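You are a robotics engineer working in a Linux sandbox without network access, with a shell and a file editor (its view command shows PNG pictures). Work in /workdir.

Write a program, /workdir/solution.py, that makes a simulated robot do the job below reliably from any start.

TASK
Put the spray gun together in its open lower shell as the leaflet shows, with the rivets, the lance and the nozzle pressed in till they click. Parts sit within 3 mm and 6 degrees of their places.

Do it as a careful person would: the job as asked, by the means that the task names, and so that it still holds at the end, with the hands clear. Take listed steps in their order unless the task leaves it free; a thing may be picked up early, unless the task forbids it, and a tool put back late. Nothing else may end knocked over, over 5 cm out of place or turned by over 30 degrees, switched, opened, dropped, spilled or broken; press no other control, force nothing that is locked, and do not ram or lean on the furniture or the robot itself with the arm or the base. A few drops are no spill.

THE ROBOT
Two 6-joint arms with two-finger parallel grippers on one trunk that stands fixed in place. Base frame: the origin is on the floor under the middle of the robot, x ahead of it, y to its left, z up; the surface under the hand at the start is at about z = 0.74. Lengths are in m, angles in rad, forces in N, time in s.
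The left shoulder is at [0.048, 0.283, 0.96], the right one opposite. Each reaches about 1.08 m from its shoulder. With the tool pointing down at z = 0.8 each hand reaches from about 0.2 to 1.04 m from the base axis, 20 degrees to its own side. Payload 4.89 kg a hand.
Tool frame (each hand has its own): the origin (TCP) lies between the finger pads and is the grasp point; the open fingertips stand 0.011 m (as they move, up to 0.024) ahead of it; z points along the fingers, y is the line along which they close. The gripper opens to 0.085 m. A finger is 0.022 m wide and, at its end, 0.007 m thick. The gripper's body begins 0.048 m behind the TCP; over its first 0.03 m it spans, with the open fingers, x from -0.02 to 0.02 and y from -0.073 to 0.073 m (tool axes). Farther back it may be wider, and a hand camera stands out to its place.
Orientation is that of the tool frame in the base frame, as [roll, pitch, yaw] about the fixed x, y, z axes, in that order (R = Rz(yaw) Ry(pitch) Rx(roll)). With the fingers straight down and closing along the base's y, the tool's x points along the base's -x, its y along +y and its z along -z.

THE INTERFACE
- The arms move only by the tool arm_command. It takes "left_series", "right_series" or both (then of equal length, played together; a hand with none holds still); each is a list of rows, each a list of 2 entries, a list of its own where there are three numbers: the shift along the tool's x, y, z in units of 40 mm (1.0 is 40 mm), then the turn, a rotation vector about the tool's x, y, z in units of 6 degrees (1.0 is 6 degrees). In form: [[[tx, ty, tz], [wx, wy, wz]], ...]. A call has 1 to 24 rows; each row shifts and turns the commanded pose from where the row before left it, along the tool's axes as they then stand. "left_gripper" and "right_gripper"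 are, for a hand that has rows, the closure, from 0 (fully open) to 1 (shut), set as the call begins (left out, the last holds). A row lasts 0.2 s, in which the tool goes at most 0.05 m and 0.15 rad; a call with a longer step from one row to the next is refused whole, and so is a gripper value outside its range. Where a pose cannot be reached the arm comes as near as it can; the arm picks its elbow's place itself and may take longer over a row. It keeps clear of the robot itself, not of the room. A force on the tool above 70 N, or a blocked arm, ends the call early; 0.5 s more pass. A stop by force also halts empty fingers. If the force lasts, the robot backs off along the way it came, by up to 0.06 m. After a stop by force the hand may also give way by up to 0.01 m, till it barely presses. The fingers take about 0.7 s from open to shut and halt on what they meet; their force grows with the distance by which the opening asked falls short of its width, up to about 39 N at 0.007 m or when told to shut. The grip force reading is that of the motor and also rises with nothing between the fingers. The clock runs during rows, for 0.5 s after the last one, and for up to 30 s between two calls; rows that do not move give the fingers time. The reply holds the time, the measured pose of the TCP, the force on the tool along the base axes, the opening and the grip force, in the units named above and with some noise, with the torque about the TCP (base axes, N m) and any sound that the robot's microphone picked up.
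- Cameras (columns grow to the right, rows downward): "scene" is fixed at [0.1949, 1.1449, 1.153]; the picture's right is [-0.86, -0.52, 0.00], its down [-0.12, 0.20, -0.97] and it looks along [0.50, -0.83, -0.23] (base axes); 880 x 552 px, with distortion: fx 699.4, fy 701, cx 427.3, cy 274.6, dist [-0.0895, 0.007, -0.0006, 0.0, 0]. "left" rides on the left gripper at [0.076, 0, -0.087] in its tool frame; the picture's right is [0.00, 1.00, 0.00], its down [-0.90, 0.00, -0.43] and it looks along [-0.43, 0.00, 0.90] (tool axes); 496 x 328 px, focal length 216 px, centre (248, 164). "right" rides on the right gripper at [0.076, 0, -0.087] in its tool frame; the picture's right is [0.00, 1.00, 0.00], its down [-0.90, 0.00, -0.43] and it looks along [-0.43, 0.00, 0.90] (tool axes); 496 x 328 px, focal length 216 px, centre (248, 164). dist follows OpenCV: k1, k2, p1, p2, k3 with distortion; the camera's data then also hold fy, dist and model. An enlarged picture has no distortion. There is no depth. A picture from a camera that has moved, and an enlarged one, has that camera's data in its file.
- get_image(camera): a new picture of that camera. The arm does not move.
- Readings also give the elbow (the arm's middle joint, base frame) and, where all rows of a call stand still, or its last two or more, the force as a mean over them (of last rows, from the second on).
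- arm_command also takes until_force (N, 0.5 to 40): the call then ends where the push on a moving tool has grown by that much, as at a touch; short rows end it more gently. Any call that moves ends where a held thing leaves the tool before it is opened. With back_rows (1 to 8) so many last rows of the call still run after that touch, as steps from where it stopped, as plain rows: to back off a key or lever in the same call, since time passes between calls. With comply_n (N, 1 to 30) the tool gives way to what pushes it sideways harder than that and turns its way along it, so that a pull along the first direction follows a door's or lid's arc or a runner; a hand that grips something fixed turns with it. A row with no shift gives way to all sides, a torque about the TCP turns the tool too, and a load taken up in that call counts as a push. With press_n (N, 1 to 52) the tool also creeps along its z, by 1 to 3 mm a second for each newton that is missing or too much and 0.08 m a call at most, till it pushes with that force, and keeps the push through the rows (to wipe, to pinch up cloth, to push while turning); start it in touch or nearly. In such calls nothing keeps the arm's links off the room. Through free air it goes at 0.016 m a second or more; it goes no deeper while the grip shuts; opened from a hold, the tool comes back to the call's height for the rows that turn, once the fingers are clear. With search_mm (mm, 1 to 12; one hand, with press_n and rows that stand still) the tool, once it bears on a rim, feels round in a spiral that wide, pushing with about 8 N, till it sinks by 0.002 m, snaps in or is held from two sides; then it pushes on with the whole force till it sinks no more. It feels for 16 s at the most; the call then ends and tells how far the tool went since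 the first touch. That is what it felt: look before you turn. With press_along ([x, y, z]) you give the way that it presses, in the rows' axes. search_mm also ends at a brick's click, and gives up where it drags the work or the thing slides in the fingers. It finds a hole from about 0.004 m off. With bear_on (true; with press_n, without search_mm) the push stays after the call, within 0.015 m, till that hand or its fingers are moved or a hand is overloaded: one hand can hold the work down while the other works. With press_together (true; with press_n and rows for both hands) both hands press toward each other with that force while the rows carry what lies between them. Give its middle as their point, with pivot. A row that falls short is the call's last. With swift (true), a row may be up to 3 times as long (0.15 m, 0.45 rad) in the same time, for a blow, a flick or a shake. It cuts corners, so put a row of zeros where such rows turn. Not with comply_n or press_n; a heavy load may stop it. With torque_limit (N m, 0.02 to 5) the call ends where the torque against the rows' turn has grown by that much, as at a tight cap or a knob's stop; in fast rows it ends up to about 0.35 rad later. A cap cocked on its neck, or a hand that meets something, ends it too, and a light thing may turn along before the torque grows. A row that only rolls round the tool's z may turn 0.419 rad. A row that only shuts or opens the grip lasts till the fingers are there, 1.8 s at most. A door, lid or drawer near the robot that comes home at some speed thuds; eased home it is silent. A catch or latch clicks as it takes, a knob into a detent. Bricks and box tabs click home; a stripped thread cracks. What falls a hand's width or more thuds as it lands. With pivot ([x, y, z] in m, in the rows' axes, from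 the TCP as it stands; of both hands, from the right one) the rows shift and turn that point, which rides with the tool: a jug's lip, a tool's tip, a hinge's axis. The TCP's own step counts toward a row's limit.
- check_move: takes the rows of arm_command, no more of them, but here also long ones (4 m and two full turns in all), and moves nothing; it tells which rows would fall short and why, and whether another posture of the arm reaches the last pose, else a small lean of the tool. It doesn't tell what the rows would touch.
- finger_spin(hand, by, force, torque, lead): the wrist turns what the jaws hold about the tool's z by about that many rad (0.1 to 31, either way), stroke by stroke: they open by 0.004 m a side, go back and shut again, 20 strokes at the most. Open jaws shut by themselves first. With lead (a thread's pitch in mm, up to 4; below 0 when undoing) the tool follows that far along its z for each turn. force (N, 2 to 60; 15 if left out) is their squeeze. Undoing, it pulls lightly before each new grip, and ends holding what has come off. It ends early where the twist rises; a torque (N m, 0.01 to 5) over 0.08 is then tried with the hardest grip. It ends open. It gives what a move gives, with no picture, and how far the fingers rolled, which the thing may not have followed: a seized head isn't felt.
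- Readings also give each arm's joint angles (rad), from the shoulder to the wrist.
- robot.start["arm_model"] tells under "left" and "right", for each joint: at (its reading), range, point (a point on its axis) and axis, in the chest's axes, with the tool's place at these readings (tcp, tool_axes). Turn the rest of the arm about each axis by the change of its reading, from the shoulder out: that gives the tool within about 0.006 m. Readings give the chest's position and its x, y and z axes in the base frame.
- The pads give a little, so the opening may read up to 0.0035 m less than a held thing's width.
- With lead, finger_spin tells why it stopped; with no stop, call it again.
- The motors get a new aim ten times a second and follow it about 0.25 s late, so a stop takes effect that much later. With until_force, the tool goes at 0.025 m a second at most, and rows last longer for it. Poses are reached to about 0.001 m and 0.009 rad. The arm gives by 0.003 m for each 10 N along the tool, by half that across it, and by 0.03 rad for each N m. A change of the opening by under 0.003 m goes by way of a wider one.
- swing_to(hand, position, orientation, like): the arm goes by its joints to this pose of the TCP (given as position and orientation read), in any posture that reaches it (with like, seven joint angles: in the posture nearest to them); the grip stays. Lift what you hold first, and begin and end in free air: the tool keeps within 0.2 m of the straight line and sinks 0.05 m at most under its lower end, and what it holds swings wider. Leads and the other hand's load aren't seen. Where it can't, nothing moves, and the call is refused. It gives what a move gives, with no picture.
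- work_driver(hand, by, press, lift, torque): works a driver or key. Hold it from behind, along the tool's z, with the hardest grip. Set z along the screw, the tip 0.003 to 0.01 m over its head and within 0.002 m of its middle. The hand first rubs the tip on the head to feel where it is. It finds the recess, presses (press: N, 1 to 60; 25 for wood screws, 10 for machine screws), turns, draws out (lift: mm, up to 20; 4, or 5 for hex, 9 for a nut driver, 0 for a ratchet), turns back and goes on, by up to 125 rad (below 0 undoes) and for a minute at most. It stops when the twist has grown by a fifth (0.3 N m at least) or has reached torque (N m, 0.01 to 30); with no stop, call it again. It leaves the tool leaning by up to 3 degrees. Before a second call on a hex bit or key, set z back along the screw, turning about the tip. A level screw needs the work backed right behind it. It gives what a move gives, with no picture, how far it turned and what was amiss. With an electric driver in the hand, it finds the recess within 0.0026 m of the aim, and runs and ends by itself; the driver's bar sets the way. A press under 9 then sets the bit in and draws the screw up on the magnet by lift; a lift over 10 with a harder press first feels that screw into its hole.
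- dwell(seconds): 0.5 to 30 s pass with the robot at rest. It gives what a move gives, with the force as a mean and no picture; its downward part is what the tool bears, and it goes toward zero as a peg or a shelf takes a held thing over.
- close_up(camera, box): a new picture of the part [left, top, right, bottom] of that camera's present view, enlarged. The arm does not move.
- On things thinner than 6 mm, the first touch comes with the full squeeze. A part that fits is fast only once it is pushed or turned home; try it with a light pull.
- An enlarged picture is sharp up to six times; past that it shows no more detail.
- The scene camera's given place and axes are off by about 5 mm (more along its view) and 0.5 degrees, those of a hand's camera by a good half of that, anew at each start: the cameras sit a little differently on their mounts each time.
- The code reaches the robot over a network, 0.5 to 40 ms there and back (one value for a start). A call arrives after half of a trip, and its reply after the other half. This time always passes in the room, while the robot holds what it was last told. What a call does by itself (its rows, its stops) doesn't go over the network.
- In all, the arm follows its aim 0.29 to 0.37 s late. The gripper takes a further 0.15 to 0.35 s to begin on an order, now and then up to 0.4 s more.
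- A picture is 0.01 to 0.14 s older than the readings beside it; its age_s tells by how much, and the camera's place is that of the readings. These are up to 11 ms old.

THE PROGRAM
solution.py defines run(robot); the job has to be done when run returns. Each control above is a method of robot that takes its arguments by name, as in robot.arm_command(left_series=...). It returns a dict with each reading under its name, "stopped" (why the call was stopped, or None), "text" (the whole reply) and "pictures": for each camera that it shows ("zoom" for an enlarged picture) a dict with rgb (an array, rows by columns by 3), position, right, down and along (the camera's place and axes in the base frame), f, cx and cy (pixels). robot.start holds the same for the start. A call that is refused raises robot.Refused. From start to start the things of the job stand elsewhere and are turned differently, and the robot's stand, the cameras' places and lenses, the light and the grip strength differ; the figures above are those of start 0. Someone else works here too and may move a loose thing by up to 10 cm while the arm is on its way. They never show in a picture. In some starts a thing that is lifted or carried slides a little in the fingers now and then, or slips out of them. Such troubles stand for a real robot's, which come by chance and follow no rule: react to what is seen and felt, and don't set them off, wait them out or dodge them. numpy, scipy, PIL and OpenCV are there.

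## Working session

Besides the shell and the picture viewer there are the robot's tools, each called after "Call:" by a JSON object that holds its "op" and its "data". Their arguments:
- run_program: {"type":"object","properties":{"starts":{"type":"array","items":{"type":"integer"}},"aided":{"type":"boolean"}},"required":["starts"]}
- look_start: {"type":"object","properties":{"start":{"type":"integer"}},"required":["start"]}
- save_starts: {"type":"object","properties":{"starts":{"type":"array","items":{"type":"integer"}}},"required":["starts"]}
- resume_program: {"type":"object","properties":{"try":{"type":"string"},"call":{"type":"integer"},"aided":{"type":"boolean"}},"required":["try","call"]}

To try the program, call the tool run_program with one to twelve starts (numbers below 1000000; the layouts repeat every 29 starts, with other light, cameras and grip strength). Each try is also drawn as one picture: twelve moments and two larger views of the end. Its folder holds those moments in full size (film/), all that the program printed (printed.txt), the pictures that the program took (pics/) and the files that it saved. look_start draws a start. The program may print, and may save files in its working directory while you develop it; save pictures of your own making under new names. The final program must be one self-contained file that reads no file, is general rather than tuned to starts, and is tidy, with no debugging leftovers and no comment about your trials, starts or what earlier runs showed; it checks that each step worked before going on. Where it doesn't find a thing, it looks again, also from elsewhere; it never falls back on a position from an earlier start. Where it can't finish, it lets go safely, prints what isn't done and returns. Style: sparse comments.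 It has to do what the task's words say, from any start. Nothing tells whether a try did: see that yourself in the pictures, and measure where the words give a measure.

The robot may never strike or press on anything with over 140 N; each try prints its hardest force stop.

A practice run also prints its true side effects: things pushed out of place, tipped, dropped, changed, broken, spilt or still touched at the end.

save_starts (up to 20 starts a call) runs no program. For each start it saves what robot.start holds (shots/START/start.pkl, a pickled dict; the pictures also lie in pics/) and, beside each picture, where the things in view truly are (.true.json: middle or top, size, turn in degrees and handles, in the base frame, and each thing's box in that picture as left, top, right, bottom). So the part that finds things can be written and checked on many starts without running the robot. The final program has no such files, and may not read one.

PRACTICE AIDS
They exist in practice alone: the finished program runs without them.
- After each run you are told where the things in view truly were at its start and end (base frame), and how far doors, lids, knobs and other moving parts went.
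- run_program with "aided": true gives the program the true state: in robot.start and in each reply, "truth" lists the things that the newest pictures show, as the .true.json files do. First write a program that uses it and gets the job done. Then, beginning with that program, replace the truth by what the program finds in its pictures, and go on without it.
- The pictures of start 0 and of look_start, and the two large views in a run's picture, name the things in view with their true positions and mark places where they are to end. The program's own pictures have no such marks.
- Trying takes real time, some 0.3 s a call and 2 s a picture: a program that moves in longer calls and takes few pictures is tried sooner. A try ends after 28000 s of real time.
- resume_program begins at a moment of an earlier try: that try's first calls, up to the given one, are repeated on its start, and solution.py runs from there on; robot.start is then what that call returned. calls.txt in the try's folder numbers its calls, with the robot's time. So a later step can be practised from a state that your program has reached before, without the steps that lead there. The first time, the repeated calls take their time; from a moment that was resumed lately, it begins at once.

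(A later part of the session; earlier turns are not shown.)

```bash
cd /workdir; cat > tab.py <<'E'
import json,glob,pickle,collections
T=collections.defaultdict(list)
for s in range(29):
    d={}
    for c in ['scene','left','right']:
        for t in json.load(open(f'shots/{s}/pics/000_{c}.true.json'))['things']:
            d[(t['name'],tuple(t['centre']))]=t
    for k,t in d.items():
        T[k[0]].append((s,t))
for n,l in T.items():
    if 'lead' in n or 'plug' in n: continue
    print(n)
    if 'rivet' in n:
        print(collections.Counter((tuple(t['centre']),t['yaw']) for s,t in l)); continue
    for s,t in l: print('  ',s,t['centre'],t.get('size'),t.get('yaw'),t.get('tilt'),t.get('foot_top_z'))
for s in range(29):
    d=pickle.load(open(f'shots/{s}/start.pkl','rb'))
    p=d['pictures']
    print(s,d['left_position'],d['right_position'],d['chest position'],p['scene']['position'],p['scene']['f'],p['left']['f'],p['right']['f'],p['left']['rgb'].shape, p['scene']['rgb'].shape,[k for k in p['left']])
E
python3 tab.py
```

```text
lower gun shell
   0 [0.848, 0.013, 0.754] [0.213, 0.179, 0.028] -90.0 0 [0.74, 0.768]
   1 [0.815, 0.02, 0.754] [0.213, 0.179, 0.028] -102.0 0 [0.74, 0.768]
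   2 [0.822, 0.034, 0.754] [0.213, 0.179, 0.028] -93.0 0 [0.74, 0.768]
   3 [0.898, 0.009, 0.754] [0.213, 0.179, 0.028] -92.0 0 [0.74, 0.768]
   4 [0.821, 0.032, 0.754] [0.213, 0.179, 0.028] -95.0 0 [0.74, 0.768]
   5 [0.878, 0.014, 0.754] [0.213, 0.179, 0.028] -96.0 0 [0.74, 0.768]
   6 [0.885, 0.026, 0.754] [0.213, 0.179, 0.028] -93.0 0 [0.74, 0.768]
   7 [0.838, 0.026, 0.754] [0.213, 0.179, 0.028] -85.0 0 [0.74, 0.768]
   8 [0.848, 0.013, 0.754] [0.213, 0.179, 0.028] -90.0 0 [0.74, 0.768]
   9 [0.839, 0.044, 0.754] [0.213, 0.179, 0.028] -93.0 0 [0.74, 0.768]
   10 [0.869, 0.046, 0.754] [0.213, 0.179, 0.028] -106.0 0 [0.74, 0.768]
   11 [0.864, 0.039, 0.754] [0.213, 0.179, 0.028] -92.0 0 [0.74, 0.768]
   12 [0.848, 0.027, 0.754] [0.213, 0.179, 0.028] -87.0 0 [0.74, 0.768]
   13 [0.838, 0.022, 0.754] [0.213, 0.179, 0.028] -83.0 0 [0.74, 0.768]
   14 [0.892, 0.019, 0.754] [0.213, 0.179, 0.028] -78.0 0 [0.74, 0.768]
   15 [0.873, 0.019, 0.754] [0.213, 0.179, 0.028] -100.0 0 [0.74, 0.768]
   16 [0.861, 0.042, 0.754] [0.213, 0.179, 0.028] -82.0 0 [0.74, 0.768]
   17 [0.836, 0.014, 0.754] [0.213, 0.179, 0.028] -82.0 0 [0.74, 0.768]
   18 [0.8, 0.02, 0.754] [0.213, 0.179, 0.028] -84.0 0 [0.74, 0.768]
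   19 [0.841, 0.009, 0.754] [0.213, 0.179, 0.028] -87.0 0 [0.74, 0.768]
   20 [0.823, 0.012, 0.754] [0.213, 0.179, 0.028] -82.0 0 [0.74, 0.768]
   21 [0.831, 0.02, 0.754] [0.213, 0.179, 0.028] -78.0 0 [0.74, 0.768]
   22 [0.84, 0.01, 0.754] [0.213, 0.179, 0.028] -89.0 0 [0.74, 0.768]
   23 [0.844, 0.035, 0.754] [0.213, 0.179, 0.028] -77.0 0 [0.74, 0.768]
   24 [0.808, 0.009, 0.754] [0.213, 0.179, 0.028] -92.0 0 [0.74, 0.768]
   25 [0.876, 0.041, 0.754] [0.213, 0.179, 0.028] -96.0 0 [0.74, 0.768]
   26 [0.845, 0.052, 0.754] [0.213, 0.179, 0.028] -95.0 0 [0.74, 0.768]
   27 [0.853, 0.022, 0.754] [0.213, 0.179, 0.028] -84.0 0 [0.74, 0.768]
   28 [0.864, 0.056, 0.754] [0.213, 0.179, 0.028] -79.0 0 [0.74, 0.768]
gun valve pipe
   0 [0.789, 0.301, 0.751] [0.022, 0.195, 0.247] 130.0 90 [0.74, 0.762]
   1 [0.769, 0.322, 0.751] [0.022, 0.195, 0.247] 97.0 90 [0.74, 0.762]
   2 [0.754, 0.344, 0.751] [0.022, 0.195, 0.247] 97.0 90 [0.74, 0.762]
   3 [0.818, 0.294, 0.751] [0.022, 0.195, 0.247] 106.0 90 [0.74, 0.762]
   4 [0.833, 0.352, 0.751] [0.022, 0.195, 0.247] 120.0 90 [0.74, 0.762]
   5 [0.837, 0.303, 0.751] [0.022, 0.195, 0.247] 126.0 90 [0.74, 0.762]
   6 [0.781, 0.289, 0.751] [0.022, 0.195, 0.247] 96.0 90 [0.74, 0.762]
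   7 [0.786, 0.331, 0.751] [0.022, 0.195, 0.247] 86.0 90 [0.74, 0.762]
   8 [0.826, 0.282, 0.751] [0.022, 0.195, 0.247] 94.0 90 [0.74, 0.762]
   9 [0.723, 0.306, 0.751] [0.022, 0.195, 0.247] 106.0 90 [0.74, 0.762]
   10 [0.808, 0.35, 0.751] [0.022, 0.195, 0.247] 99.0 90 [0.74, 0.762]
   11 [0.747, 0.341, 0.751] [0.022, 0.195, 0.247] 114.0 90 [0.74, 0.762]
   12 [0.789, 0.314, 0.751] [0.022, 0.195, 0.247] 129.0 90 [0.74, 0.762]
   13 [0.759, 0.326, 0.751] [0.022, 0.195, 0.247] 102.0 90 [0.74, 0.762]
   14 [0.731, 0.297, 0.751] [0.022, 0.195, 0.247] 99.0 90 [0.74, 0.762]
   15 [0.76, 0.304, 0.751] [0.022, 0.195, 0.247] 118.0 90 [0.74, 0.762]
   16 [0.719, 0.332, 0.751] [0.022, 0.195, 0.247] 113.0 90 [0.74, 0.762]
   17 [0.765, 0.346, 0.751] [0.022, 0.195, 0.247] 90.0 90 [0.74, 0.762]
   18 [0.787, 0.302, 0.751] [0.022, 0.195, 0.247] 109.0 90 [0.74, 0.762]
   19 [0.785, 0.288, 0.751] [0.022, 0.195, 0.247] 93.0 90 [0.74, 0.762]
   20 [0.781, 0.297, 0.751] [0.022, 0.195, 0.247] 97.0 90 [0.74, 0.762]
   21 [0.844, 0.351, 0.751] [0.022, 0.195, 0.247] 106.0 90 [0.74, 0.762]
   22 [0.758, 0.269, 0.751] [0.022, 0.195, 0.247] 105.0 90 [0.74, 0.762]
   23 [0.854, 0.325, 0.751] [0.022, 0.195, 0.247] 119.0 90 [0.74, 0.762]
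   24 [0.795, 0.314, 0.751] [0.022, 0.195, 0.247] 130.0 90 [0.74, 0.762]
   25 [0.833, 0.34, 0.751] [0.022, 0.195, 0.247] 100.0 90 [0.74, 0.762]
   26 [0.798, 0.343, 0.751] [0.022, 0.195, 0.247] 99.0 90 [0.74, 0.762]
   27 [0.833, 0.311, 0.751] [0.022, 0.195, 0.247] 82.0 90 [0.74, 0.762]
   28 [0.768, 0.347, 0.751] [0.022, 0.195, 0.247] 98.0 90 [0.74, 0.762]
gun trigger
   0 [0.775, 0.255, 0.75] [0.023, 0.112, 0.02] -80.0 0 [0.74, 0.76]
   1 [0.683, 0.18, 0.75] [0.023, 0.112, 0.02] -99.0 0 [0.74, 0.76]
   2 [0.818, 0.19, 0.75] [0.023, 0.112, 0.02] -80.0 0 [0.74, 0.76]
   3 [0.824, 0.259, 0.75] [0.023, 0.112, 0.02] -54.0 0 [0.74, 0.76]
   4 [0.743, 0.264, 0.75] [0.023, 0.112, 0.02] -68.0 0 [0.74, 0.76]
   5 [0.725, 0.221, 0.75] [0.023, 0.112, 0.02] -66.0 0 [0.74, 0.76]
   6 [0.801, 0.266, 0.75] [0.023, 0.112, 0.02] -71.0 0 [0.74, 0.76]
   7 [0.702, 0.197, 0.75] [0.023, 0.112, 0.02] -60.0 0 [0.74, 0.76]
   8 [0.828, 0.358, 0.75] [0.023, 0.112, 0.02] -114.0 0 [0.74, 0.76]
   9 [0.668, 0.299, 0.75] [0.023, 0.112, 0.02] -72.0 0 [0.74, 0.76]
   10 [0.824, 0.202, 0.75] [0.023, 0.112, 0.02] -89.0 0 [0.74, 0.76]
   11 [0.677, 0.258, 0.75] [0.023, 0.112, 0.02] -68.0 0 [0.74, 0.76]
   12 [0.78, 0.309, 0.75] [0.023, 0.112, 0.02] -111.0 0 [0.74, 0.76]
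   13 [0.747, 0.277, 0.75] [0.023, 0.112, 0.02] -83.0 0 [0.74, 0.76]
   14 [0.671, 0.151, 0.75] [0.023, 0.112, 0.02] -96.0 0 [0.74, 0.76]
   15 [0.673, 0.248, 0.75] [0.023, 0.112, 0.02] -90.0 0 [0.74, 0.76]
   16 [0.739, 0.281, 0.75] [0.023, 0.112, 0.02] -49.0 0 [0.74, 0.76]
   17 [0.681, 0.166, 0.75] [0.023, 0.112, 0.02] -87.0 0 [0.74, 0.76]
   18 [0.8, 0.236, 0.75] [0.023, 0.112, 0.02] -90.0 0 [0.74, 0.76]
   19 [0.799, 0.304, 0.75] [0.023, 0.112, 0.02] -59.0 0 [0.74, 0.76]
   20 [0.758, 0.307, 0.75] [0.023, 0.112, 0.02] -110.0 0 [0.74, 0.76]
   21 [0.707, 0.181, 0.75] [0.023, 0.112, 0.02] -88.0 0 [0.74, 0.76]
   22 [0.677, 0.224, 0.75] [0.023, 0.112, 0.02] -53.0 0 [0.74, 0.76]
   23 [0.699, 0.279, 0.75] [0.023, 0.112, 0.02] -124.0 0 [0.74, 0.76]
   24 [0.748, 0.309, 0.75] [0.023, 0.112, 0.02] -70.0 0 [0.74, 0.76]
   25 [0.763, 0.315, 0.75] [0.023, 0.112, 0.02] -77.0 0 [0.74, 0.76]
   26 [0.693, 0.328, 0.75] [0.023, 0.112, 0.02] -91.0 0 [0.74, 0.76]
   27 [0.698, 0.32, 0.75] [0.023, 0.112, 0.02] -90.0 0 [0.74, 0.76]
   28 [0.745, 0.299, 0.75] [0.023, 0.112, 0.02] -104.0 0 [0.74, 0.76]
trigger lock
   0 [0.76, 0.428, 0.75] [0.044, 0.014, 0.02] -71.0 0 [0.74, 0.76]
   1 [0.791, 0.324, 0.75] [0.044, 0.014, 0.02] -113.0 0 [0.74, 0.76]
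   2 [0.677, 0.373, 0.75] [0.044, 0.014, 0.02] -88.0 0 [0.74, 0.76]
   3 [0.636, 0.326, 0.75] [0.044, 0.014, 0.02] -121.0 0 [0.74, 0.76]
   4 [0.659, 0.293, 0.75] [0.044, 0.014, 0.02] -99.0 0 [0.74, 0.76]
   5 [0.685, 0.395, 0.75] [0.044, 0.014, 0.02] -83.0 0 [0.74, 0.76]
   6 [0.657, 0.344, 0.75] [0.044, 0.014, 0.02] -131.0 0 [0.74, 0.76]
   7 [0.704, 0.338, 0.75] [0.044, 0.014, 0.02] -77.0 0 [0.74, 0.76]
   8 [0.659, 0.33, 0.75] [0.044, 0.014, 0.02] -75.0 0 [0.74, 0.76]
   9 [0.829, 0.366, 0.75] [0.044, 0.014, 0.02] -77.0 0 [0.74, 0.76]
   10 [0.822, 0.295, 0.75] [0.044, 0.014, 0.02] -100.0 0 [0.74, 0.76]
   11 [0.779, 0.341, 0.75] [0.044, 0.014, 0.02] -59.0 0 [0.74, 0.76]
   12 [0.699, 0.381, 0.75] [0.044, 0.014, 0.02] -65.0 0 [0.74, 0.76]
   13 [0.796, 0.405, 0.75] [0.044, 0.014, 0.02] -121.0 0 [0.74, 0.76]
   14 [0.667, 0.26, 0.75] [0.044, 0.014, 0.02] -72.0 0 [0.74, 0.76]
   15 [0.746, 0.337, 0.75] [0.044, 0.014, 0.02] -112.0 0 [0.74, 0.76]
   16 [0.829, 0.415, 0.75] [0.044, 0.014, 0.02] -91.0 0 [0.74, 0.76]
   17 [0.724, 0.355, 0.75] [0.044, 0.014, 0.02] -124.0 0 [0.74, 0.76]
   18 [0.693, 0.242, 0.75] [0.044, 0.014, 0.02] -67.0 0 [0.74, 0.76]
   19 [0.685, 0.265, 0.75] [0.044, 0.014, 0.02] -117.0 0 [0.74, 0.76]
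   20 [0.723, 0.391, 0.75] [0.044, 0.014, 0.02] -125.0 0 [0.74, 0.76]
   21 [0.656, 0.258, 0.75] [0.044, 0.014, 0.02] -62.0 0 [0.74, 0.76]
   22 [0.79, 0.349, 0.75] [0.044, 0.014, 0.02] -70.0 0 [0.74, 0.76]
   23 [0.663, 0.406, 0.75] [0.044, 0.014, 0.02] -102.0 0 [0.74, 0.76]
   24 [0.784, 0.411, 0.75] [0.044, 0.014, 0.02] -119.0 0 [0.74, 0.76]
   25 [0.647, 0.298, 0.75] [0.044, 0.014, 0.02] -135.0 0 [0.74, 0.76]
   26 [0.808, 0.367, 0.75] [0.044, 0.014, 0.02] -71.0 0 [0.74, 0.76]
   27 [0.714, 0.392, 0.75] [0.044, 0.014, 0.02] -132.0 0 [0.74, 0.76]
   28 [0.773, 0.369, 0.75] [0.044, 0.014, 0.02] -81.0 0 [0.74, 0.76]
top gun shell
   0 [0.788, -0.272, 0.748] [0.213, 0.179, 0.016] -91.0 0 [0.74, 0.756]
   1 [0.768, -0.231, 0.748] [0.213, 0.179, 0.016] -89.0 0 [0.74, 0.756]
   2 [0.723, -0.236, 0.748] [0.213, 0.179, 0.016] -95.0 0 [0.74, 0.756]
   3 [0.722, -0.269, 0.748] [0.213, 0.179, 0.016] -86.0 0 [0.74, 0.756]
   4 [0.771, -0.236, 0.748] [0.213, 0.179, 0.016] -94.0 0 [0.74, 0.756]
   5 [0.746, -0.269, 0.748] [0.213, 0.179, 0.016] -98.0 0 [0.74, 0.756]
   6 [0.782, -0.247, 0.748] [0.213, 0.179, 0.016] -92.0 0 [0.74, 0.756]
   7 [0.774, -0.234, 0.748] [0.213, 0.179, 0.016] -82.0 0 [0.74, 0.756]
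   8 [0.74, -0.222, 0.748] [0.213, 0.179, 0.016] -87.0 0 [0.74, 0.756]
   9 [0.734, -0.224, 0.748] [0.213, 0.179, 0.016] -112.0 0 [0.74, 0.756]
   10 [0.799, -0.24, 0.748] [0.213, 0.179, 0.016] -92.0 0 [0.74, 0.756]
   11 [0.751, -0.249, 0.748] [0.213, 0.179, 0.016] -77.0 0 [0.74, 0.756]
   12 [0.758, -0.239, 0.748] [0.213, 0.179, 0.016] -97.0 0 [0.74, 0.756]
   13 [0.758, -0.267, 0.748] [0.213, 0.179, 0.016] -81.0 0 [0.74, 0.756]
   14 [0.748, -0.258, 0.748] [0.213, 0.179, 0.016] -94.0 0 [0.74, 0.756]
   15 [0.747, -0.242, 0.748] [0.213, 0.179, 0.016] -98.0 0 [0.74, 0.756]
   16 [0.755, -0.253, 0.748] [0.213, 0.179, 0.016] -91.0 0 [0.74, 0.756]
   17 [0.742, -0.263, 0.748] [0.213, 0.179, 0.016] -99.0 0 [0.74, 0.756]
   18 [0.76, -0.262, 0.748] [0.213, 0.179, 0.016] -69.0 0 [0.74, 0.756]
   19 [0.773, -0.231, 0.748] [0.213, 0.179, 0.016] -88.0 0 [0.74, 0.756]
   20 [0.763, -0.264, 0.748] [0.213, 0.179, 0.016] -78.0 0 [0.74, 0.756]
   21 [0.786, -0.274, 0.748] [0.213, 0.179, 0.016] -94.0 0 [0.74, 0.756]
   22 [0.742, -0.248, 0.748] [0.213, 0.179, 0.016] -78.0 0 [0.74, 0.756]
   23 [0.729, -0.256, 0.748] [0.213, 0.179, 0.016] -86.0 0 [0.74, 0.756]
   24 [0.764, -0.27, 0.748] [0.213, 0.179, 0.016] -91.0 0 [0.74, 0.756]
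   25 [0.769, -0.276, 0.748] [0.213, 0.179, 0.016] -88.0 0 [0.74, 0.756]
   26 [0.715, -0.19, 0.748] [0.213, 0.179, 0.016] -91.0 0 [0.74, 0.756]
   27 [0.781, -0.267, 0.748] [0.213, 0.179, 0.016] -89.0 0 [0.74, 0.756]
   28 [0.736, -0.25, 0.748] [0.213, 0.179, 0.016] -76.0 0 [0.74, 0.756]
push rivet
Counter({((0.93, -0.137, 0.76), 180.0): 29, ((0.93, -0.173, 0.76), 180.0): 29, ((0.93, -0.209, 0.76), 180.0): 29, ((0.93, -0.245, 0.76), 180.0): 29, ((0.93, -0.281, 0.76), 180.0): 29})
short lance
   0 [0.638, 0.007, 0.751] [0.023, 0.027, 0.191] 20.0 90 [0.74, 0.763]
   1 [0.665, 0.048, 0.751] [0.023, 0.027, 0.191] 20.0 90 [0.74, 0.763]
   2 [0.67, 0.059, 0.751] [0.023, 0.027, 0.191] 6.0 90 [0.74, 0.763]
   3 [0.667, 0.013, 0.751] [0.023, 0.027, 0.191] -14.0 90 [0.74, 0.763]
   4 [0.657, -0.012, 0.751] [0.023, 0.027, 0.191] 29.0 90 [0.74, 0.763]
   5 [0.722, 0.03, 0.751] [0.023, 0.027, 0.191] 17.0 90 [0.74, 0.763]
   6 [0.662, -0.01, 0.751] [0.023, 0.027, 0.191] 30.0 90 [0.74, 0.763]
   7 [0.685, 0.033, 0.751] [0.023, 0.027, 0.191] 3.0 90 [0.74, 0.763]
   8 [0.67, 0.003, 0.751] [0.023, 0.027, 0.191] 39.0 90 [0.74, 0.763]
   9 [0.634, 0.068, 0.751] [0.023, 0.027, 0.191] 8.0 90 [0.74, 0.763]
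   10 [0.634, -0.057, 0.751] [0.023, 0.027, 0.191] 21.0 90 [0.74, 0.763]
   11 [0.692, 0.058, 0.751] [0.023, 0.027, 0.191] 15.0 90 [0.74, 0.763]
   12 [0.665, 0.001, 0.751] [0.023, 0.027, 0.191] 29.0 90 [0.74, 0.763]
   13 [0.647, 0.027, 0.751] [0.023, 0.027, 0.191] 25.0 90 [0.74, 0.763]
   14 [0.704, 0.0, 0.751] [0.023, 0.027, 0.191] 9.0 90 [0.74, 0.763]
   15 [0.648, 0.01, 0.751] [0.023, 0.027, 0.191] 33.0 90 [0.74, 0.763]
   16 [0.699, 0.049, 0.751] [0.023, 0.027, 0.191] 30.0 90 [0.74, 0.763]
   17 [0.666, -0.001, 0.751] [0.023, 0.027, 0.191] 32.0 90 [0.74, 0.763]
   18 [0.622, -0.018, 0.751] [0.023, 0.027, 0.191] 14.0 90 [0.74, 0.763]
   19 [0.695, 0.02, 0.751] [0.023, 0.027, 0.191] 25.0 90 [0.74, 0.763]
   20 [0.664, 0.026, 0.751] [0.023, 0.027, 0.191] 24.0 90 [0.74, 0.763]
   21 [0.677, 0.014, 0.751] [0.023, 0.027, 0.191] 11.0 90 [0.74, 0.763]
   22 [0.671, -0.017, 0.751] [0.023, 0.027, 0.191] -13.0 90 [0.74, 0.763]
   23 [0.655, 0.089, 0.751] [0.023, 0.027, 0.191] 30.0 90 [0.74, 0.763]
   24 [0.634, 0.003, 0.751] [0.023, 0.027, 0.191] 5.0 90 [0.74, 0.763]
   25 [0.722, 0.084, 0.751] [0.023, 0.027, 0.191] 11.0 90 [0.74, 0.763]
   26 [0.69, 0.033, 0.751] [0.023, 0.027, 0.191] 6.0 90 [0.74, 0.763]
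   27 [0.645, 0.105, 0.751] [0.023, 0.027, 0.191] 25.0 90 [0.74, 0.763]
   28 [0.698, 0.083, 0.751] [0.023, 0.027, 0.191] 10.0 90 [0.74, 0.763]
lance nozzle
   0 [0.93, -0.338, 0.773] [0.022, 0.022, 0.032] -167.0 90 [0.762, 0.784]
   1 [0.93, -0.338, 0.773] [0.022, 0.022, 0.032] -167.0 90 [0.762, 0.784]
   2 [0.93, -0.338, 0.773] [0.022, 0.022, 0.032] -167.0 90 [0.762, 0.784]
   3 [0.93, -0.338, 0.773] [0.022, 0.022, 0.032] -167.0 90 [0.762, 0.784]
   4 [0.93, -0.338, 0.773] [0.022, 0.022, 0.032] -167.0 90 [0.762, 0.784]
   5 [0.93, -0.338, 0.773] [0.022, 0.022, 0.032] -167.0 90 [0.762, 0.784]
   6 [0.93, -0.338, 0.773] [0.022, 0.022, 0.032] -167.0 90 [0.762, 0.784]
   7 [0.93, -0.338, 0.773] [0.022, 0.022, 0.032] -167.0 90 [0.762, 0.784]
   8 [0.93, -0.338, 0.773] [0.022, 0.022, 0.032] -167.0 90 [0.762, 0.784]
   9 [0.93, -0.338, 0.773] [0.022, 0.022, 0.032] -167.0 90 [0.762, 0.784]
   10 [0.93, -0.338, 0.773] [0.022, 0.022, 0.032] -167.0 90 [0.762, 0.784]
   11 [0.93, -0.338, 0.773] [0.022, 0.022, 0.032] -167.0 90 [0.762, 0.784]
   12 [0.93, -0.338, 0.773] [0.022, 0.022, 0.032] -167.0 90 [0.762, 0.784]
   13 [0.93, -0.338, 0.773] [0.022, 0.022, 0.032] -167.0 90 [0.762, 0.784]
   14 [0.93, -0.338, 0.773] [0.022, 0.022, 0.032] -167.0 90 [0.762, 0.784]
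   15 [0.93, -0.338, 0.773] [0.022, 0.022, 0.032] -167.0 90 [0.762, 0.784]
   16 [0.93, -0.338, 0.773] [0.022, 0.022, 0.032] -167.0 90 [0.762, 0.784]
   17 [0.93, -0.338, 0.773] [0.022, 0.022, 0.032] -167.0 90 [0.762, 0.784]
   18 [0.93, -0.338, 0.773] [0.022, 0.022, 0.032] -167.0 90 [0.762, 0.784]
   19 [0.93, -0.338, 0.773] [0.022, 0.022, 0.032] -167.0 90 [0.762, 0.784]
   20 [0.93, -0.338, 0.773] [0.022, 0.022, 0.032] -167.0 90 [0.762, 0.784]
   21 [0.93, -0.338, 0.773] [0.022, 0.022, 0.032] -167.0 90 [0.762, 0.784]
   22 [0.93, -0.338, 0.773] [0.022, 0.022, 0.032] -167.0 90 [0.762, 0.784]
   23 [0.93, -0.338, 0.773] [0.022, 0.022, 0.032] -167.0 90 [0.762, 0.784]
   24 [0.93, -0.338, 0.773] [0.022, 0.022, 0.032] -167.0 90 [0.762, 0.784]
   25 [0.93, -0.338, 0.773] [0.022, 0.022, 0.032] -167.0 90 [0.762, 0.784]
   26 [0.93, -0.338, 0.773] [0.022, 0.022, 0.032] -167.0 90 [0.762, 0.784]
   27 [0.93, -0.338, 0.773] [0.022, 0.022, 0.032] -167.0 90 [0.762, 0.784]
   28 [0.93, -0.338, 0.773] [0.022, 0.022, 0.032] -167.0 90 [0.762, 0.784]
0 [0.557, 0.2424, 0.9999] [0.6059, -0.2335, 1.0245] [-0.0, 0.0001, 0.96] [0.1949 1.1449 1.153 ] 699.4 215.6 215.6 (328, 496, 3) (552, 880, 3) ['position', 'right', 'down', 'along', 'f', 'cx', 'cy', 'age_s', 'rgb']
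1 [0.6066, 0.1786, 1.0849] [0.6566, -0.2955, 1.0492] [0.0001, 0.0001, 0.9599] [0.6358 0.8627 1.2603] 614.0 215.6 215.6 (328, 496, 3) (552, 880, 3) ['position', 'right', 'down', 'along', 'f', 'cx', 'cy', 'age_s', 'rgb']
2 [0.5701, 0.197, 1.0115] [0.6849, -0.3297, 0.9941] [0.0001, 0.0001, 0.96] [ 0.496  -0.8116  1.1144] 675.3 215.6 215.6 (328, 496, 3) (552, 880, 3) ['position', 'right', 'down', 'along', 'f', 'cx', 'cy', 'age_s', 'rgb']
3 [0.6179, 0.2536, 1.0013] [0.6184, -0.2579, 1.0212] [-0.0001, -0.0001, 0.9599] [ 0.4168 -0.8538  1.0754] 690.4 215.6 215.6 (328, 496, 3) (552, 880, 3) ['position', 'right', 'down', 'along', 'f', 'cx', 'cy', 'age_s', 'rgb']
4 [0.5343, 0.1696, 1.0571] [0.6496, -0.2405, 1.0078] [-0.0, -0.0001, 0.96] [ 0.2279 -0.7051  1.1746] 699.4 215.6 215.6 (328, 496, 3) (552, 880, 3) ['position', 'right', 'down', 'along', 'f', 'cx', 'cy', 'age_s', 'rgb']
5 [0.526, 0.1939, 1.0446] [0.6578, -0.3272, 1.08] [-0.0001, 0.0001, 0.9599] [0.0583 1.1357 1.1413] 699.4 215.6 215.6 (328, 496, 3) (552, 880, 3) ['position', 'right', 'down', 'along', 'f', 'cx', 'cy', 'age_s', 'rgb']
6 [0.6079, 0.2286, 1.0465] [0.5746, -0.2336, 1.0516] [0.0, -0.0001, 0.96] [0.3362 0.8158 1.1927] 692.4 215.6 215.6 (328, 496, 3) (552, 880, 3) ['position', 'right', 'down', 'along', 'f', 'cx', 'cy', 'age_s', 'rgb']
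7 [0.6592, 0.2682, 1.0304] [0.6221, -0.3217, 1.0192] [-0.0, -0.0001, 0.9598] [ 0.2529 -0.7442  1.0577] 699.4 215.6 215.6 (328, 496, 3) (552, 880, 3) ['position', 'right', 'down', 'along', 'f', 'cx', 'cy', 'age_s', 'rgb']
8 [0.5703, 0.2336, 0.9968] [0.7102, -0.3768, 0.9836] [0.0, 0.0, 0.96] [ 0.3791 -0.8217  1.1215] 699.4 215.6 215.6 (328, 496, 3) (552, 880, 3) ['position', 'right', 'down', 'along', 'f', 'cx', 'cy', 'age_s', 'rgb']
9 [0.6199, 0.2499, 1.086] [0.5193, -0.2105, 1.0142] [0.0001, -0.0001, 0.9601] [ 0.4812 -0.7958  1.1047] 626.4 215.6 215.6 (328, 496, 3) (552, 880, 3) ['position', 'right', 'down', 'along', 'f', 'cx', 'cy', 'age_s', 'rgb']
10 [0.5146, 0.222, 1.0469] [0.3804, -0.6222, 1.0466] [0.0001, -0.0001, 0.96] [0.3404 0.8997 1.2952] 699.4 215.6 215.6 (328, 496, 3) (552, 880, 3) ['position', 'right', 'down', 'along', 'f', 'cx', 'cy', 'age_s', 'rgb']
11 [0.5364, 0.163, 1.0539] [0.6148, -0.2877, 1.0249] [0.0001, -0.0002, 0.9598] [ 0.4936 -0.8138  1.0702] 642.2 215.6 215.6 (328, 496, 3) (552, 880, 3) ['position', 'right', 'down', 'along', 'f', 'cx', 'cy', 'age_s', 'rgb']
12 [0.6687, 0.334, 1.0766] [0.6357, -0.2546, 1.0494] [-0.0, -0.0, 0.9601] [0.0575 0.6498 1.0919] 699.4 215.6 215.6 (328, 496, 3) (552, 880, 3) ['position', 'right', 'down', 'along', 'f', 'cx', 'cy', 'age_s', 'rgb']
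13 [0.596, 0.1873, 1.0532] [0.5186, -0.2125, 1.0709] [-0.0001, 0.0001, 0.9599] [-0.058   0.9041  1.346 ] 699.4 215.6 215.6 (328, 496, 3) (552, 880, 3) ['position', 'right', 'down', 'along', 'f', 'cx', 'cy', 'age_s', 'rgb']
14 [0.6624, 0.1881, 1.0505] [0.5246, -0.1972, 1.0795] [-0.0001, 0.0, 0.9599] [0.5247 0.8887 1.0647] 699.4 215.6 215.6 (328, 496, 3) (552, 880, 3) ['position', 'right', 'down', 'along', 'f', 'cx', 'cy', 'age_s', 'rgb']
15 [0.534, 0.1707, 1.0518] [0.5769, -0.2145, 1.023] [0.0002, -0.0, 0.96] [0.2366 0.7485 1.1087] 699.4 215.6 215.6 (328, 496, 3) (552, 880, 3) ['position', 'right', 'down', 'along', 'f', 'cx', 'cy', 'age_s', 'rgb']
16 [0.5276, 0.1898, 1.0606] [0.6143, -0.2653, 1.0657] [0.0001, 0.0001, 0.96] [ 0.1393 -1.0105  1.1349] 699.4 215.6 215.6 (328, 496, 3) (552, 880, 3) ['position', 'right', 'down', 'along', 'f', 'cx', 'cy', 'age_s', 'rgb']
17 [0.6185, 0.3181, 1.0712] [0.5868, -0.2399, 0.9876] [-0.0001, -0.0, 0.9599] [0.1055 0.6417 1.2095] 699.4 215.6 215.6 (328, 496, 3) (552, 880, 3) ['position', 'right', 'down', 'along', 'f', 'cx', 'cy', 'age_s', 'rgb']
18 [0.5315, 0.178, 1.0629] [0.5426, -0.2441, 0.9877] [0.0001, -0.0001, 0.96] [0.3217 0.8104 1.0533] 699.4 215.6 215.6 (328, 496, 3) (552, 880, 3) ['position', 'right', 'down', 'along', 'f', 'cx', 'cy', 'age_s', 'rgb']
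19 [0.6954, 0.218, 1.0148] [0.659, -0.3845, 1.0357] [0.0, 0.0, 0.9601] [0.0479 0.5584 1.1206] 699.4 215.6 215.6 (328, 496, 3) (552, 880, 3) ['position', 'right', 'down', 'along', 'f', 'cx', 'cy', 'age_s', 'rgb']
20 [0.4968, 0.2601, 1.0637] [0.5829, -0.2736, 1.0427] [0.0001, -0.0, 0.9602] [0.5226 0.831  1.2747] 622.0 215.6 215.6 (328, 496, 3) (552, 880, 3) ['position', 'right', 'down', 'along', 'f', 'cx', 'cy', 'age_s', 'rgb']
21 [0.6458, 0.281, 0.9835] [0.5186, -0.2129, 1.0658] [-0.0, 0.0, 0.9599] [ 0.5987 -0.8739  1.1876] 648.1 215.6 215.6 (328, 496, 3) (552, 880, 3) ['position', 'right', 'down', 'along', 'f', 'cx', 'cy', 'age_s', 'rgb']
22 [0.5259, 0.194, 1.0619] [0.5301, -0.3021, 0.9794] [-0.0002, 0.0001, 0.96] [0.2627 0.7295 1.1028] 699.4 215.6 215.6 (328, 496, 3) (552, 880, 3) ['position', 'right', 'down', 'along', 'f', 'cx', 'cy', 'age_s', 'rgb']
23 [0.7185, 0.2982, 0.9811] [0.5363, -0.2704, 1.0707] [-0.0, 0.0, 0.9601] [0.168  0.7869 1.1093] 699.4 215.6 215.6 (328, 496, 3) (552, 880, 3) ['position', 'right', 'down', 'along', 'f', 'cx', 'cy', 'age_s', 'rgb']
24 [0.555, 0.2917, 1.0746] [0.6364, -0.2743, 1.0287] [0.0001, -0.0, 0.96] [ 0.4353 -0.7695  1.2352] 601.5 215.6 215.6 (328, 496, 3) (552, 880, 3) ['position', 'right', 'down', 'along', 'f', 'cx', 'cy', 'age_s', 'rgb']
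25 [0.6053, 0.2413, 1.0572] [0.5882, -0.2579, 0.9771] [0.0, 0.0002, 0.9599] [0.526  0.9628 1.0999] 699.4 215.6 215.6 (328, 496, 3) (552, 880, 3) ['position', 'right', 'down', 'along', 'f', 'cx', 'cy', 'age_s', 'rgb']
26 [0.6794, 0.3687, 1.0355] [0.5643, -0.2893, 1.0087] [-0.0001, -0.0001, 0.96] [ 0.2955 -1.0374  1.234 ] 699.4 215.6 215.6 (328, 496, 3) (552, 880, 3) ['position', 'right', 'down', 'along', 'f', 'cx', 'cy', 'age_s', 'rgb']
27 [0.5727, 0.1875, 1.0502] [0.3822, -0.6184, 1.0398] [-0.0, 0.0001, 0.96] [0.1778 0.8236 1.2255] 699.4 215.6 215.6 (328, 496, 3) (552, 880, 3) ['position', 'right', 'down', 'along', 'f', 'cx', 'cy', 'age_s', 'rgb']
28 [0.6172, 0.2269, 0.9779] [0.3835, -0.6152, 1.0283] [0.0, 0.0002, 0.96] [-0.1092  0.5892  1.2178] 600.7 215.6 215.6 (328, 496, 3) (552, 880, 3) ['position', 'right', 'down', 'along', 'f', 'cx', 'cy', 'age_s', 'rgb']
```

```bash
mkdir -p /workdir/dev; cd /workdir; cat > dev/base0.py <<'E'
import pickle
import numpy as np
from scipy.spatial.transform import Rotation as Rot

def Rz(a): return Rot.from_euler('z', a).as_matrix()
def Ry(a): return Rot.from_euler('y', a).as_matrix()
def Rx(a): return Rot.from_euler('x', a).as_matrix()
DOWN = np.diag([-1.0, 1.0, -1.0])
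rad = np.radians
CAM_P = np.array([0.076, 0, -0.087])

class Bot:
    def __init__(s, robot):
        s.r = robot; s.last = robot.start; s.n = 0; s.saved = {}
    def pose(s, h):
        return np.array(s.last[h + '_position']), Rot.from_euler('xyz', s.last[h + '_orientation']).as_matrix()
    def rows(s, p0, R0, p1, R1, step=0.04, turn=0.12):
        w = Rot.from_matrix(R0.T @ R1).as_rotvec()
        n = max(1, int(np.ceil(max(np.linalg.norm(p1 - p0) / step, np.linalg.norm(w) / turn))))
        out = []; R = R0
        for i in range(n):
            out.append([list(map(float, R.T @ (p1 - p0) / n / 0.04)), list(map(float, w / n / rad(6)))])
            R = R @ Rot.from_rotvec(w / n).as_matrix()
        return out
    def cmd(s, h, rows, grip=None, **kw):
        if grip is not None: kw[h + '_gripper'] = grip
        s.last = s.r.arm_command(**{h + '_series': rows}, **kw)
        return s.last
    def move(s, h, p, R=None, step=0.04, turn=0.12, **kw):
        p0, R0 = s.pose(h)
        R = R0 if R is None else R
        rows = s.rows(p0, R0, np.array(p, float), R, step, turn)
        for i in range(0, len(rows), 24):
            r = s.cmd(h, rows[i:i + 24], **kw)
            if r['stopped']: print('stopped', r['stopped']); break
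        p1, R1 = s.pose(h)
        print('move', h, np.round(p, 4), 'err mm', np.round((p1 - p) * 1000, 1), 'deg', np.round(np.degrees(Rot.from_matrix(R1 @ R.T).as_rotvec()), 2), 't', r['t'], 'pics', list(r.get('pictures', {})))
        return r
    def pic(s, cam, name, box=None):
        r = s.r.get_image(camera=cam) if box is None else s.r.close_up(camera=cam, box=box)
        p = r['pictures'][cam if box is None else 'zoom']
        p = dict(p); p['reading'] = {k: v for k, v in r.items() if k not in ('pictures',)}
        s.saved[name] = p
        return p
    def dump(s, name='saved.pkl'):
        pickle.dump(s.saved, open(name, 'wb'))
E
cat > dev/e1.py <<'E'
def run(robot):
    b = Bot(robot)
    p = b.pic('scene', 'leaf_scene', [50, 100, 380, 420])
    print(p['rgb'].shape, {k: v for k, v in p.items() if k not in ('rgb',)})
    r = b.move('left', [0.85, 0.27, 1.0], Ry(rad(-25)) @ DOWN)
    print(r['text'])
    p = b.pic('left', 'a')
    p = b.pic('left', 'b', [124, 40, 372, 204])
    print(p['rgb'].shape, {k: v for k, v in p.items() if k not in ('rgb',)})
    r = b.move('left', [0.85, 0.27, 0.95], Ry(rad(-50)) @ DOWN)
    p = b.pic('left', 'c')
    p = b.pic('left', 'd', [124, 40, 372, 204])
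    b.dump()
E
cat dev/base0.py dev/e1.py > solution.py
```

```text
(no output)
```

Call:
{"op": "run_program", "data": {"starts": [1], "aided": true}}

```text
start 1: the program ran to its end; ended at 4 s after 7 calls; force stops 0; side effects: none; picture: runs/004_start1/film.png
truly, at the start (base frame, m): lower gun shell middle [0.815, 0.02, 0.754], turned -102.0 degrees; gun valve pipe middle [0.769, 0.322, 0.751], turned 97.0 degrees; gun trigger middle [0.683, 0.18, 0.75], turned -99.0 degrees; trigger lock middle [0.791, 0.324, 0.75], turned -113.0 degrees; top gun shell middle [0.768, -0.231, 0.748], turned -89.0 degrees; push rivet middle [0.93, -0.137, 0.76], turned 180.0 degrees; push rivet middle [0.93, -0.173, 0.76], turned 180.0 degrees; push rivet middle [0.93, -0.209, 0.76], turned 180.0 degrees; push rivet middle [0.93, -0.245, 0.76], turned 180.0 degrees; push rivet middle [0.93, -0.281, 0.76], turned 180.0 degrees; short lance middle [0.665, 0.048, 0.751], turned 20.0 degrees; lance nozzle middle [0.93, -0.338, 0.773], turned -167.0 degrees; black lead middle [0.693, -0.436, 0.743]; black plug middle [0.78, -0.415, 0.746], turned -90.0 degrees; black plug middle [0.78, -0.457, 0.746], turned -90.0 degrees; red lead middle [0.697, -0.53, 0.743]
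truly, at the end (base frame, m): lower gun shell middle [0.815, 0.02, 0.754], turned -102.0 degrees; gun valve pipe middle [0.769, 0.322, 0.751], turned 97.0 degrees; gun trigger middle [0.683, 0.18, 0.75], turned -99.0 degrees; trigger lock middle [0.791, 0.324, 0.75], turned -113.0 degrees; top gun shell middle [0.768, -0.231, 0.748], turned -89.0 degrees; push rivet middle [0.93, -0.137, 0.76], turned 180.0 degrees; push rivet middle [0.93, -0.173, 0.76], turned 180.0 degrees; push rivet middle [0.93, -0.209, 0.76], turned 180.0 degrees; push rivet middle [0.93, -0.245, 0.76], turned 180.0 degrees; push rivet middle [0.93, -0.281, 0.76], turned 180.0 degrees; short lance middle [0.665, 0.048, 0.751], turned 20.0 degrees; lance nozzle middle [0.93, -0.338, 0.773], turned -167.0 degrees; spray gun leaflet middle [1.108, 0.165, 0.873], turned -103.0 degrees; black lead middle [0.693, -0.436, 0.743]; black plug middle [0.78, -0.415, 0.746], turned -90.0 degrees; black plug middle [0.78, -0.457, 0.746], turned -90.0 degrees
s own', '2.00 times; it has an f, cx and cy of its own': '', 'truth': [{'name': 'lower gun shell', 'centre': [0.815, 0.02, 0.754], 'size': [0.213, 0.179, 0.028], 'yaw': -102.0, 'tilt': 0, 'foot_top_z': [0.74, 0.768]}, {'name': 'gun valve pipe', 'centre': [0.769, 0.322, 0.751], 'size': [0.022, 0.195, 0.247], 'yaw': 97.0, 'tilt': 90, 'foot_top_z': [0.74, 0.762]}, {'name': 'gun trigger', 'centre': [0.683, 0.18, 0.75], 'size': [0.023, 0.112, 0.02], 'yaw': -99.0, 'tilt': 0, 'foot_top_z': [0.74, 0.76]}, {'name': 'trigger lock', 'centre': [0.791, 0.324, 0.75], 'size': [0.044, 0.014, 0.02], 'yaw': -113.0, 'tilt': 0, 'foot_top_z': [0.74, 0.76]}, {'name': 'top gun shell', 'centre': [0.768, -0.231, 0.748], 'size': [0.213, 0.179, 0.016], 'yaw': -89.0, 'tilt': 0,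 'foot_top_z': [0.74, 0.756]}, {'name': 'push rivet', 'centre': [0.93, -0.137, 0.76], 'size': [0.013, 0.013, 0.032], 'yaw': 180.0, 'tilt': 0, 'foot_top_z': [0.744, 0.776]}, {'name': 'push rivet', 'centre': [0.93, -0.173, 0.76], 'size': [0.013, 0.013, 0.032], 'yaw': 180.0, 'tilt': 0, 'foot_top_z': [0.744, 0.776]}, {'name': 'push rivet', 'centre': [0.93, -0.209, 0.76], 'size': [0.013, 0.013, 0.032], 'yaw': 180.0, 'tilt': 0, 'foot_top_z': [0.744, 0.776]}, {'name': 'push rivet', 'centre': [0.93, -0.245, 0.76], 'size': [0.013, 0.013, 0.032], 'yaw': 180.0, 'tilt': 0, 'foot_top_z': [0.744, 0.776]}, {'name': 'push rivet', 'centre': [0.93, -0.281, 0.76], 'size': [0.013, 0.013, 0.032], 'yaw': 180.0, 'tilt': 0, 'foot_top_z': [0.744, 0.776]}, {'name': 'short lance', 'centre': [0.665, 0.048, 0.751], 'size': [0.023, 0.027, 0.191], 'yaw': 20.0, 'tilt': 90, 'foot_top_z': [0.74, 0.763]}, {'name': 'lance nozzle', 'centre': [0.93, -0.338, 0.773], 'size': [0.022, 0.022, 0.032], 'yaw': -167.0, 'tilt': 90, 'foot_top_z': [0.762, 0.784]}, {'name': 'spray gun leaflet', 'centre': [1.108, 0.165, 0.873], 'size': [0.42, 0.193, 0.265], 'yaw': -103.0, 'tilt': 0, 'foot_top_z': [0.74, 1.005]}, {'name': 'black lead', 'centre': [0.693, -0.436, 0.743], 'corners': [[0.645, -0.453, 0.742], [0.757, -0.457, 0.746], [0.757, -0.415, 0.746], [0.643, -0.422, 0.742]], 'top_z': 0.746}, {'name': 'black plug', 'centre': [0.78, -0.415, 0.746], 'size': [0.011, 0.011, 0.051], 'yaw': -90.0, 'tilt': 90, 'foot_top_z': [0.74, 0.751]}, {'name': 'black plug', 'centre': [0.78, -0.457, 0.746], 'size': [0.011, 0.011, 0.051], 'yaw': -90.0, 'tilt': 90, 'foot_top_z': [0.74, 0.751]}]}}
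move left [0.85 0.27 0.95] err mm [ 2.1  0.2 -0.3] deg [-0.21  0.04  0.08] t 3.7 pics []
```

```bash
cd /workdir; ls -R runs/004_start1; cat runs/004_start1/calls.txt; cut -c1-900 runs/004_start1/printed.txt; ls
```

```text
runs/004_start1:
calls.txt
film
film.png
pics
printed.txt
saved.pkl
solution.py

runs/004_start1/film:
00_0s.png
01_0s.png
02_0s.png
03_0s.png
04_0s.png
05_0s.png
06_4s.png
07_4s.png
08_4s.png
09_4s.png
10_4s.png
11_4s.png

runs/004_start1/pics:
000_left.json
000_left.png
000_right.json
000_right.png
000_scene.json
000_scene.png
001_zoom.json
001_zoom.png
003_left.json
003_left.png
004_zoom.json
004_zoom.png
006_left.json
006_left.png
007_zoom.json
007_zoom.png
1 0.1 s close_up
2 2.1 s arm_command
3 2.1 s get_image
4 2.1 s close_up
5 3.7 s arm_command
6 3.7 s get_image
7 3.8 s close_up
(548, 880, 3) {'position': array([0.6358, 0.8627, 1.2603]), 'right': array([-0.9703, -0.2419,  0.    ]), 'down': array([-0.1174,  0.471 , -0.8743]), 'along': array([ 0.2115, -0.8483, -0.4854]), 'f': 1010.6, 'cx': 803.1, 'cy': 299.1, 'age_s': 0.038, 'reading': {'stopped': None, 'text': '1.65 times; it has an f, cx and cy of its own', '1.65 times; it has an f, cx and cy of its own': '', 'truth': [{'name': 'lower gun shell', 'centre': [0.815, 0.02, 0.754], 'size': [0.213, 0.179, 0.028], 'yaw': -102.0, 'tilt': 0, 'foot_top_z': [0.74, 0.768]}, {'name': 'gun valve pipe', 'centre': [0.769, 0.322, 0.751], 'size': [0.022, 0.195, 0.247], 'yaw': 97.0, 'tilt': 90, 'foot_top_z': [0.74, 0.762]}, {'name': 'gun trigger', 'centre': [0.683, 0.18, 0.75], 'size': [0.023, 0.112, 0.02], 'yaw': -99.0, 'tilt': 0, 'foot_top_z': [0.74, 0.76]}, {'name': 'trigger lock', 'centre': [0.791, 0.324, 0.75], 'size': [0.04
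move left [0.85 0.27 1.  ] err mm [-1.3  0.   0. ] deg [0.08 0.13 0.06] t 2.1 pics []
t: 2.1
left_position: [0.8487, 0.27, 1.0]
left_orientation: [3.14, 0.434, 3.142]
left_ft_force: [0.3, -0.8, 0.6]
left_moment: [0.01, -0.01, 0.01]
left_grip_width: 0.0853
left_gripper_force: 0.1
left_joint angles: [0.023, 0.579, 0.0, 1.353, 2.367, 1.581, 0.021]
left_elbow: [0.2914, 0.4068, 1.3171]
right_position: [0.6564, -0.2956, 1.0493]
right_orientation: [3.141, 0.0, 3.142]
right_ft_force: [-0.3, -0.5, 0.5]
right_moment: [0.02, 0.0, -0.01]
right_grip_width: 0.0852
right_gripper_force: 0.1
right_joint angles: [-0.016, 0.264, 0.0, 1.511, 1.775, 1.571, -0.016]
right_elbow: [0.1721, -0.414, 1.3708]
left joints allow a turn about the tool's z of: [2.967, -2.967]
chest position: [-0.0, 0.0, 0.9599]
chest axes: [[1.0, 0.0, 0.0001], [0.0, 1.0, 0.0001], [-0.0001, -0.0001, 1.0]]
(328, 496, 3) {'position': array([0.7434, 0.2699, 1.046 ]), 'right': array([-3.e-04,  1.e+00,  9.e-04]), 'down': array([ 6.357e-01, -5.000e-04,  7.720e-01]), 'along': array([ 0.772 ,  0.0008, -0.6357]), 'f': 431.3, 'cx': 248.0, 'cy': 248.0, 'age_s': 0.029, 'reading': {'stopped': None, 'text': '2.00 times; it has an f, cx and cy of its own', '2.00 times; it has an f, cx and cy of its own': '', 'truth': [{'name': 'lower gun shell', 'centre': [0.815, 0.02, 0.754], 'size': [0.213, 0.179, 0.028], 'yaw': -102.0, 'tilt': 0, 'foot_top_z': [0.74, 0.768]}, {'name': 'gun valve pipe', 'centre': [0.769, 0.322, 0.751], 'size': [0.022, 0.195, 0.247], 'yaw': 97.0, 'tilt': 90, 'foot_top_z': [0.74, 0.762]}, {'name': 'gun trigger', 'centre': [0.683, 0.18, 0.75], 'size': [0.023, 0.112, 0.02], 'yaw': -99.0, 'tilt': 0, 'foot_top_z': [0.74, 0.76]}, {'name': 'trigger lock', 'centre': [0.791, 0.324, 0.75], 'size
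move left [0.85 0.27 0.95] err mm [ 2.1  0.2 -0.3] deg [-0.21  0.04  0.08] t 3.7 pics []
dev
pics
runs
shots
solution.py
start0
tab.py
```

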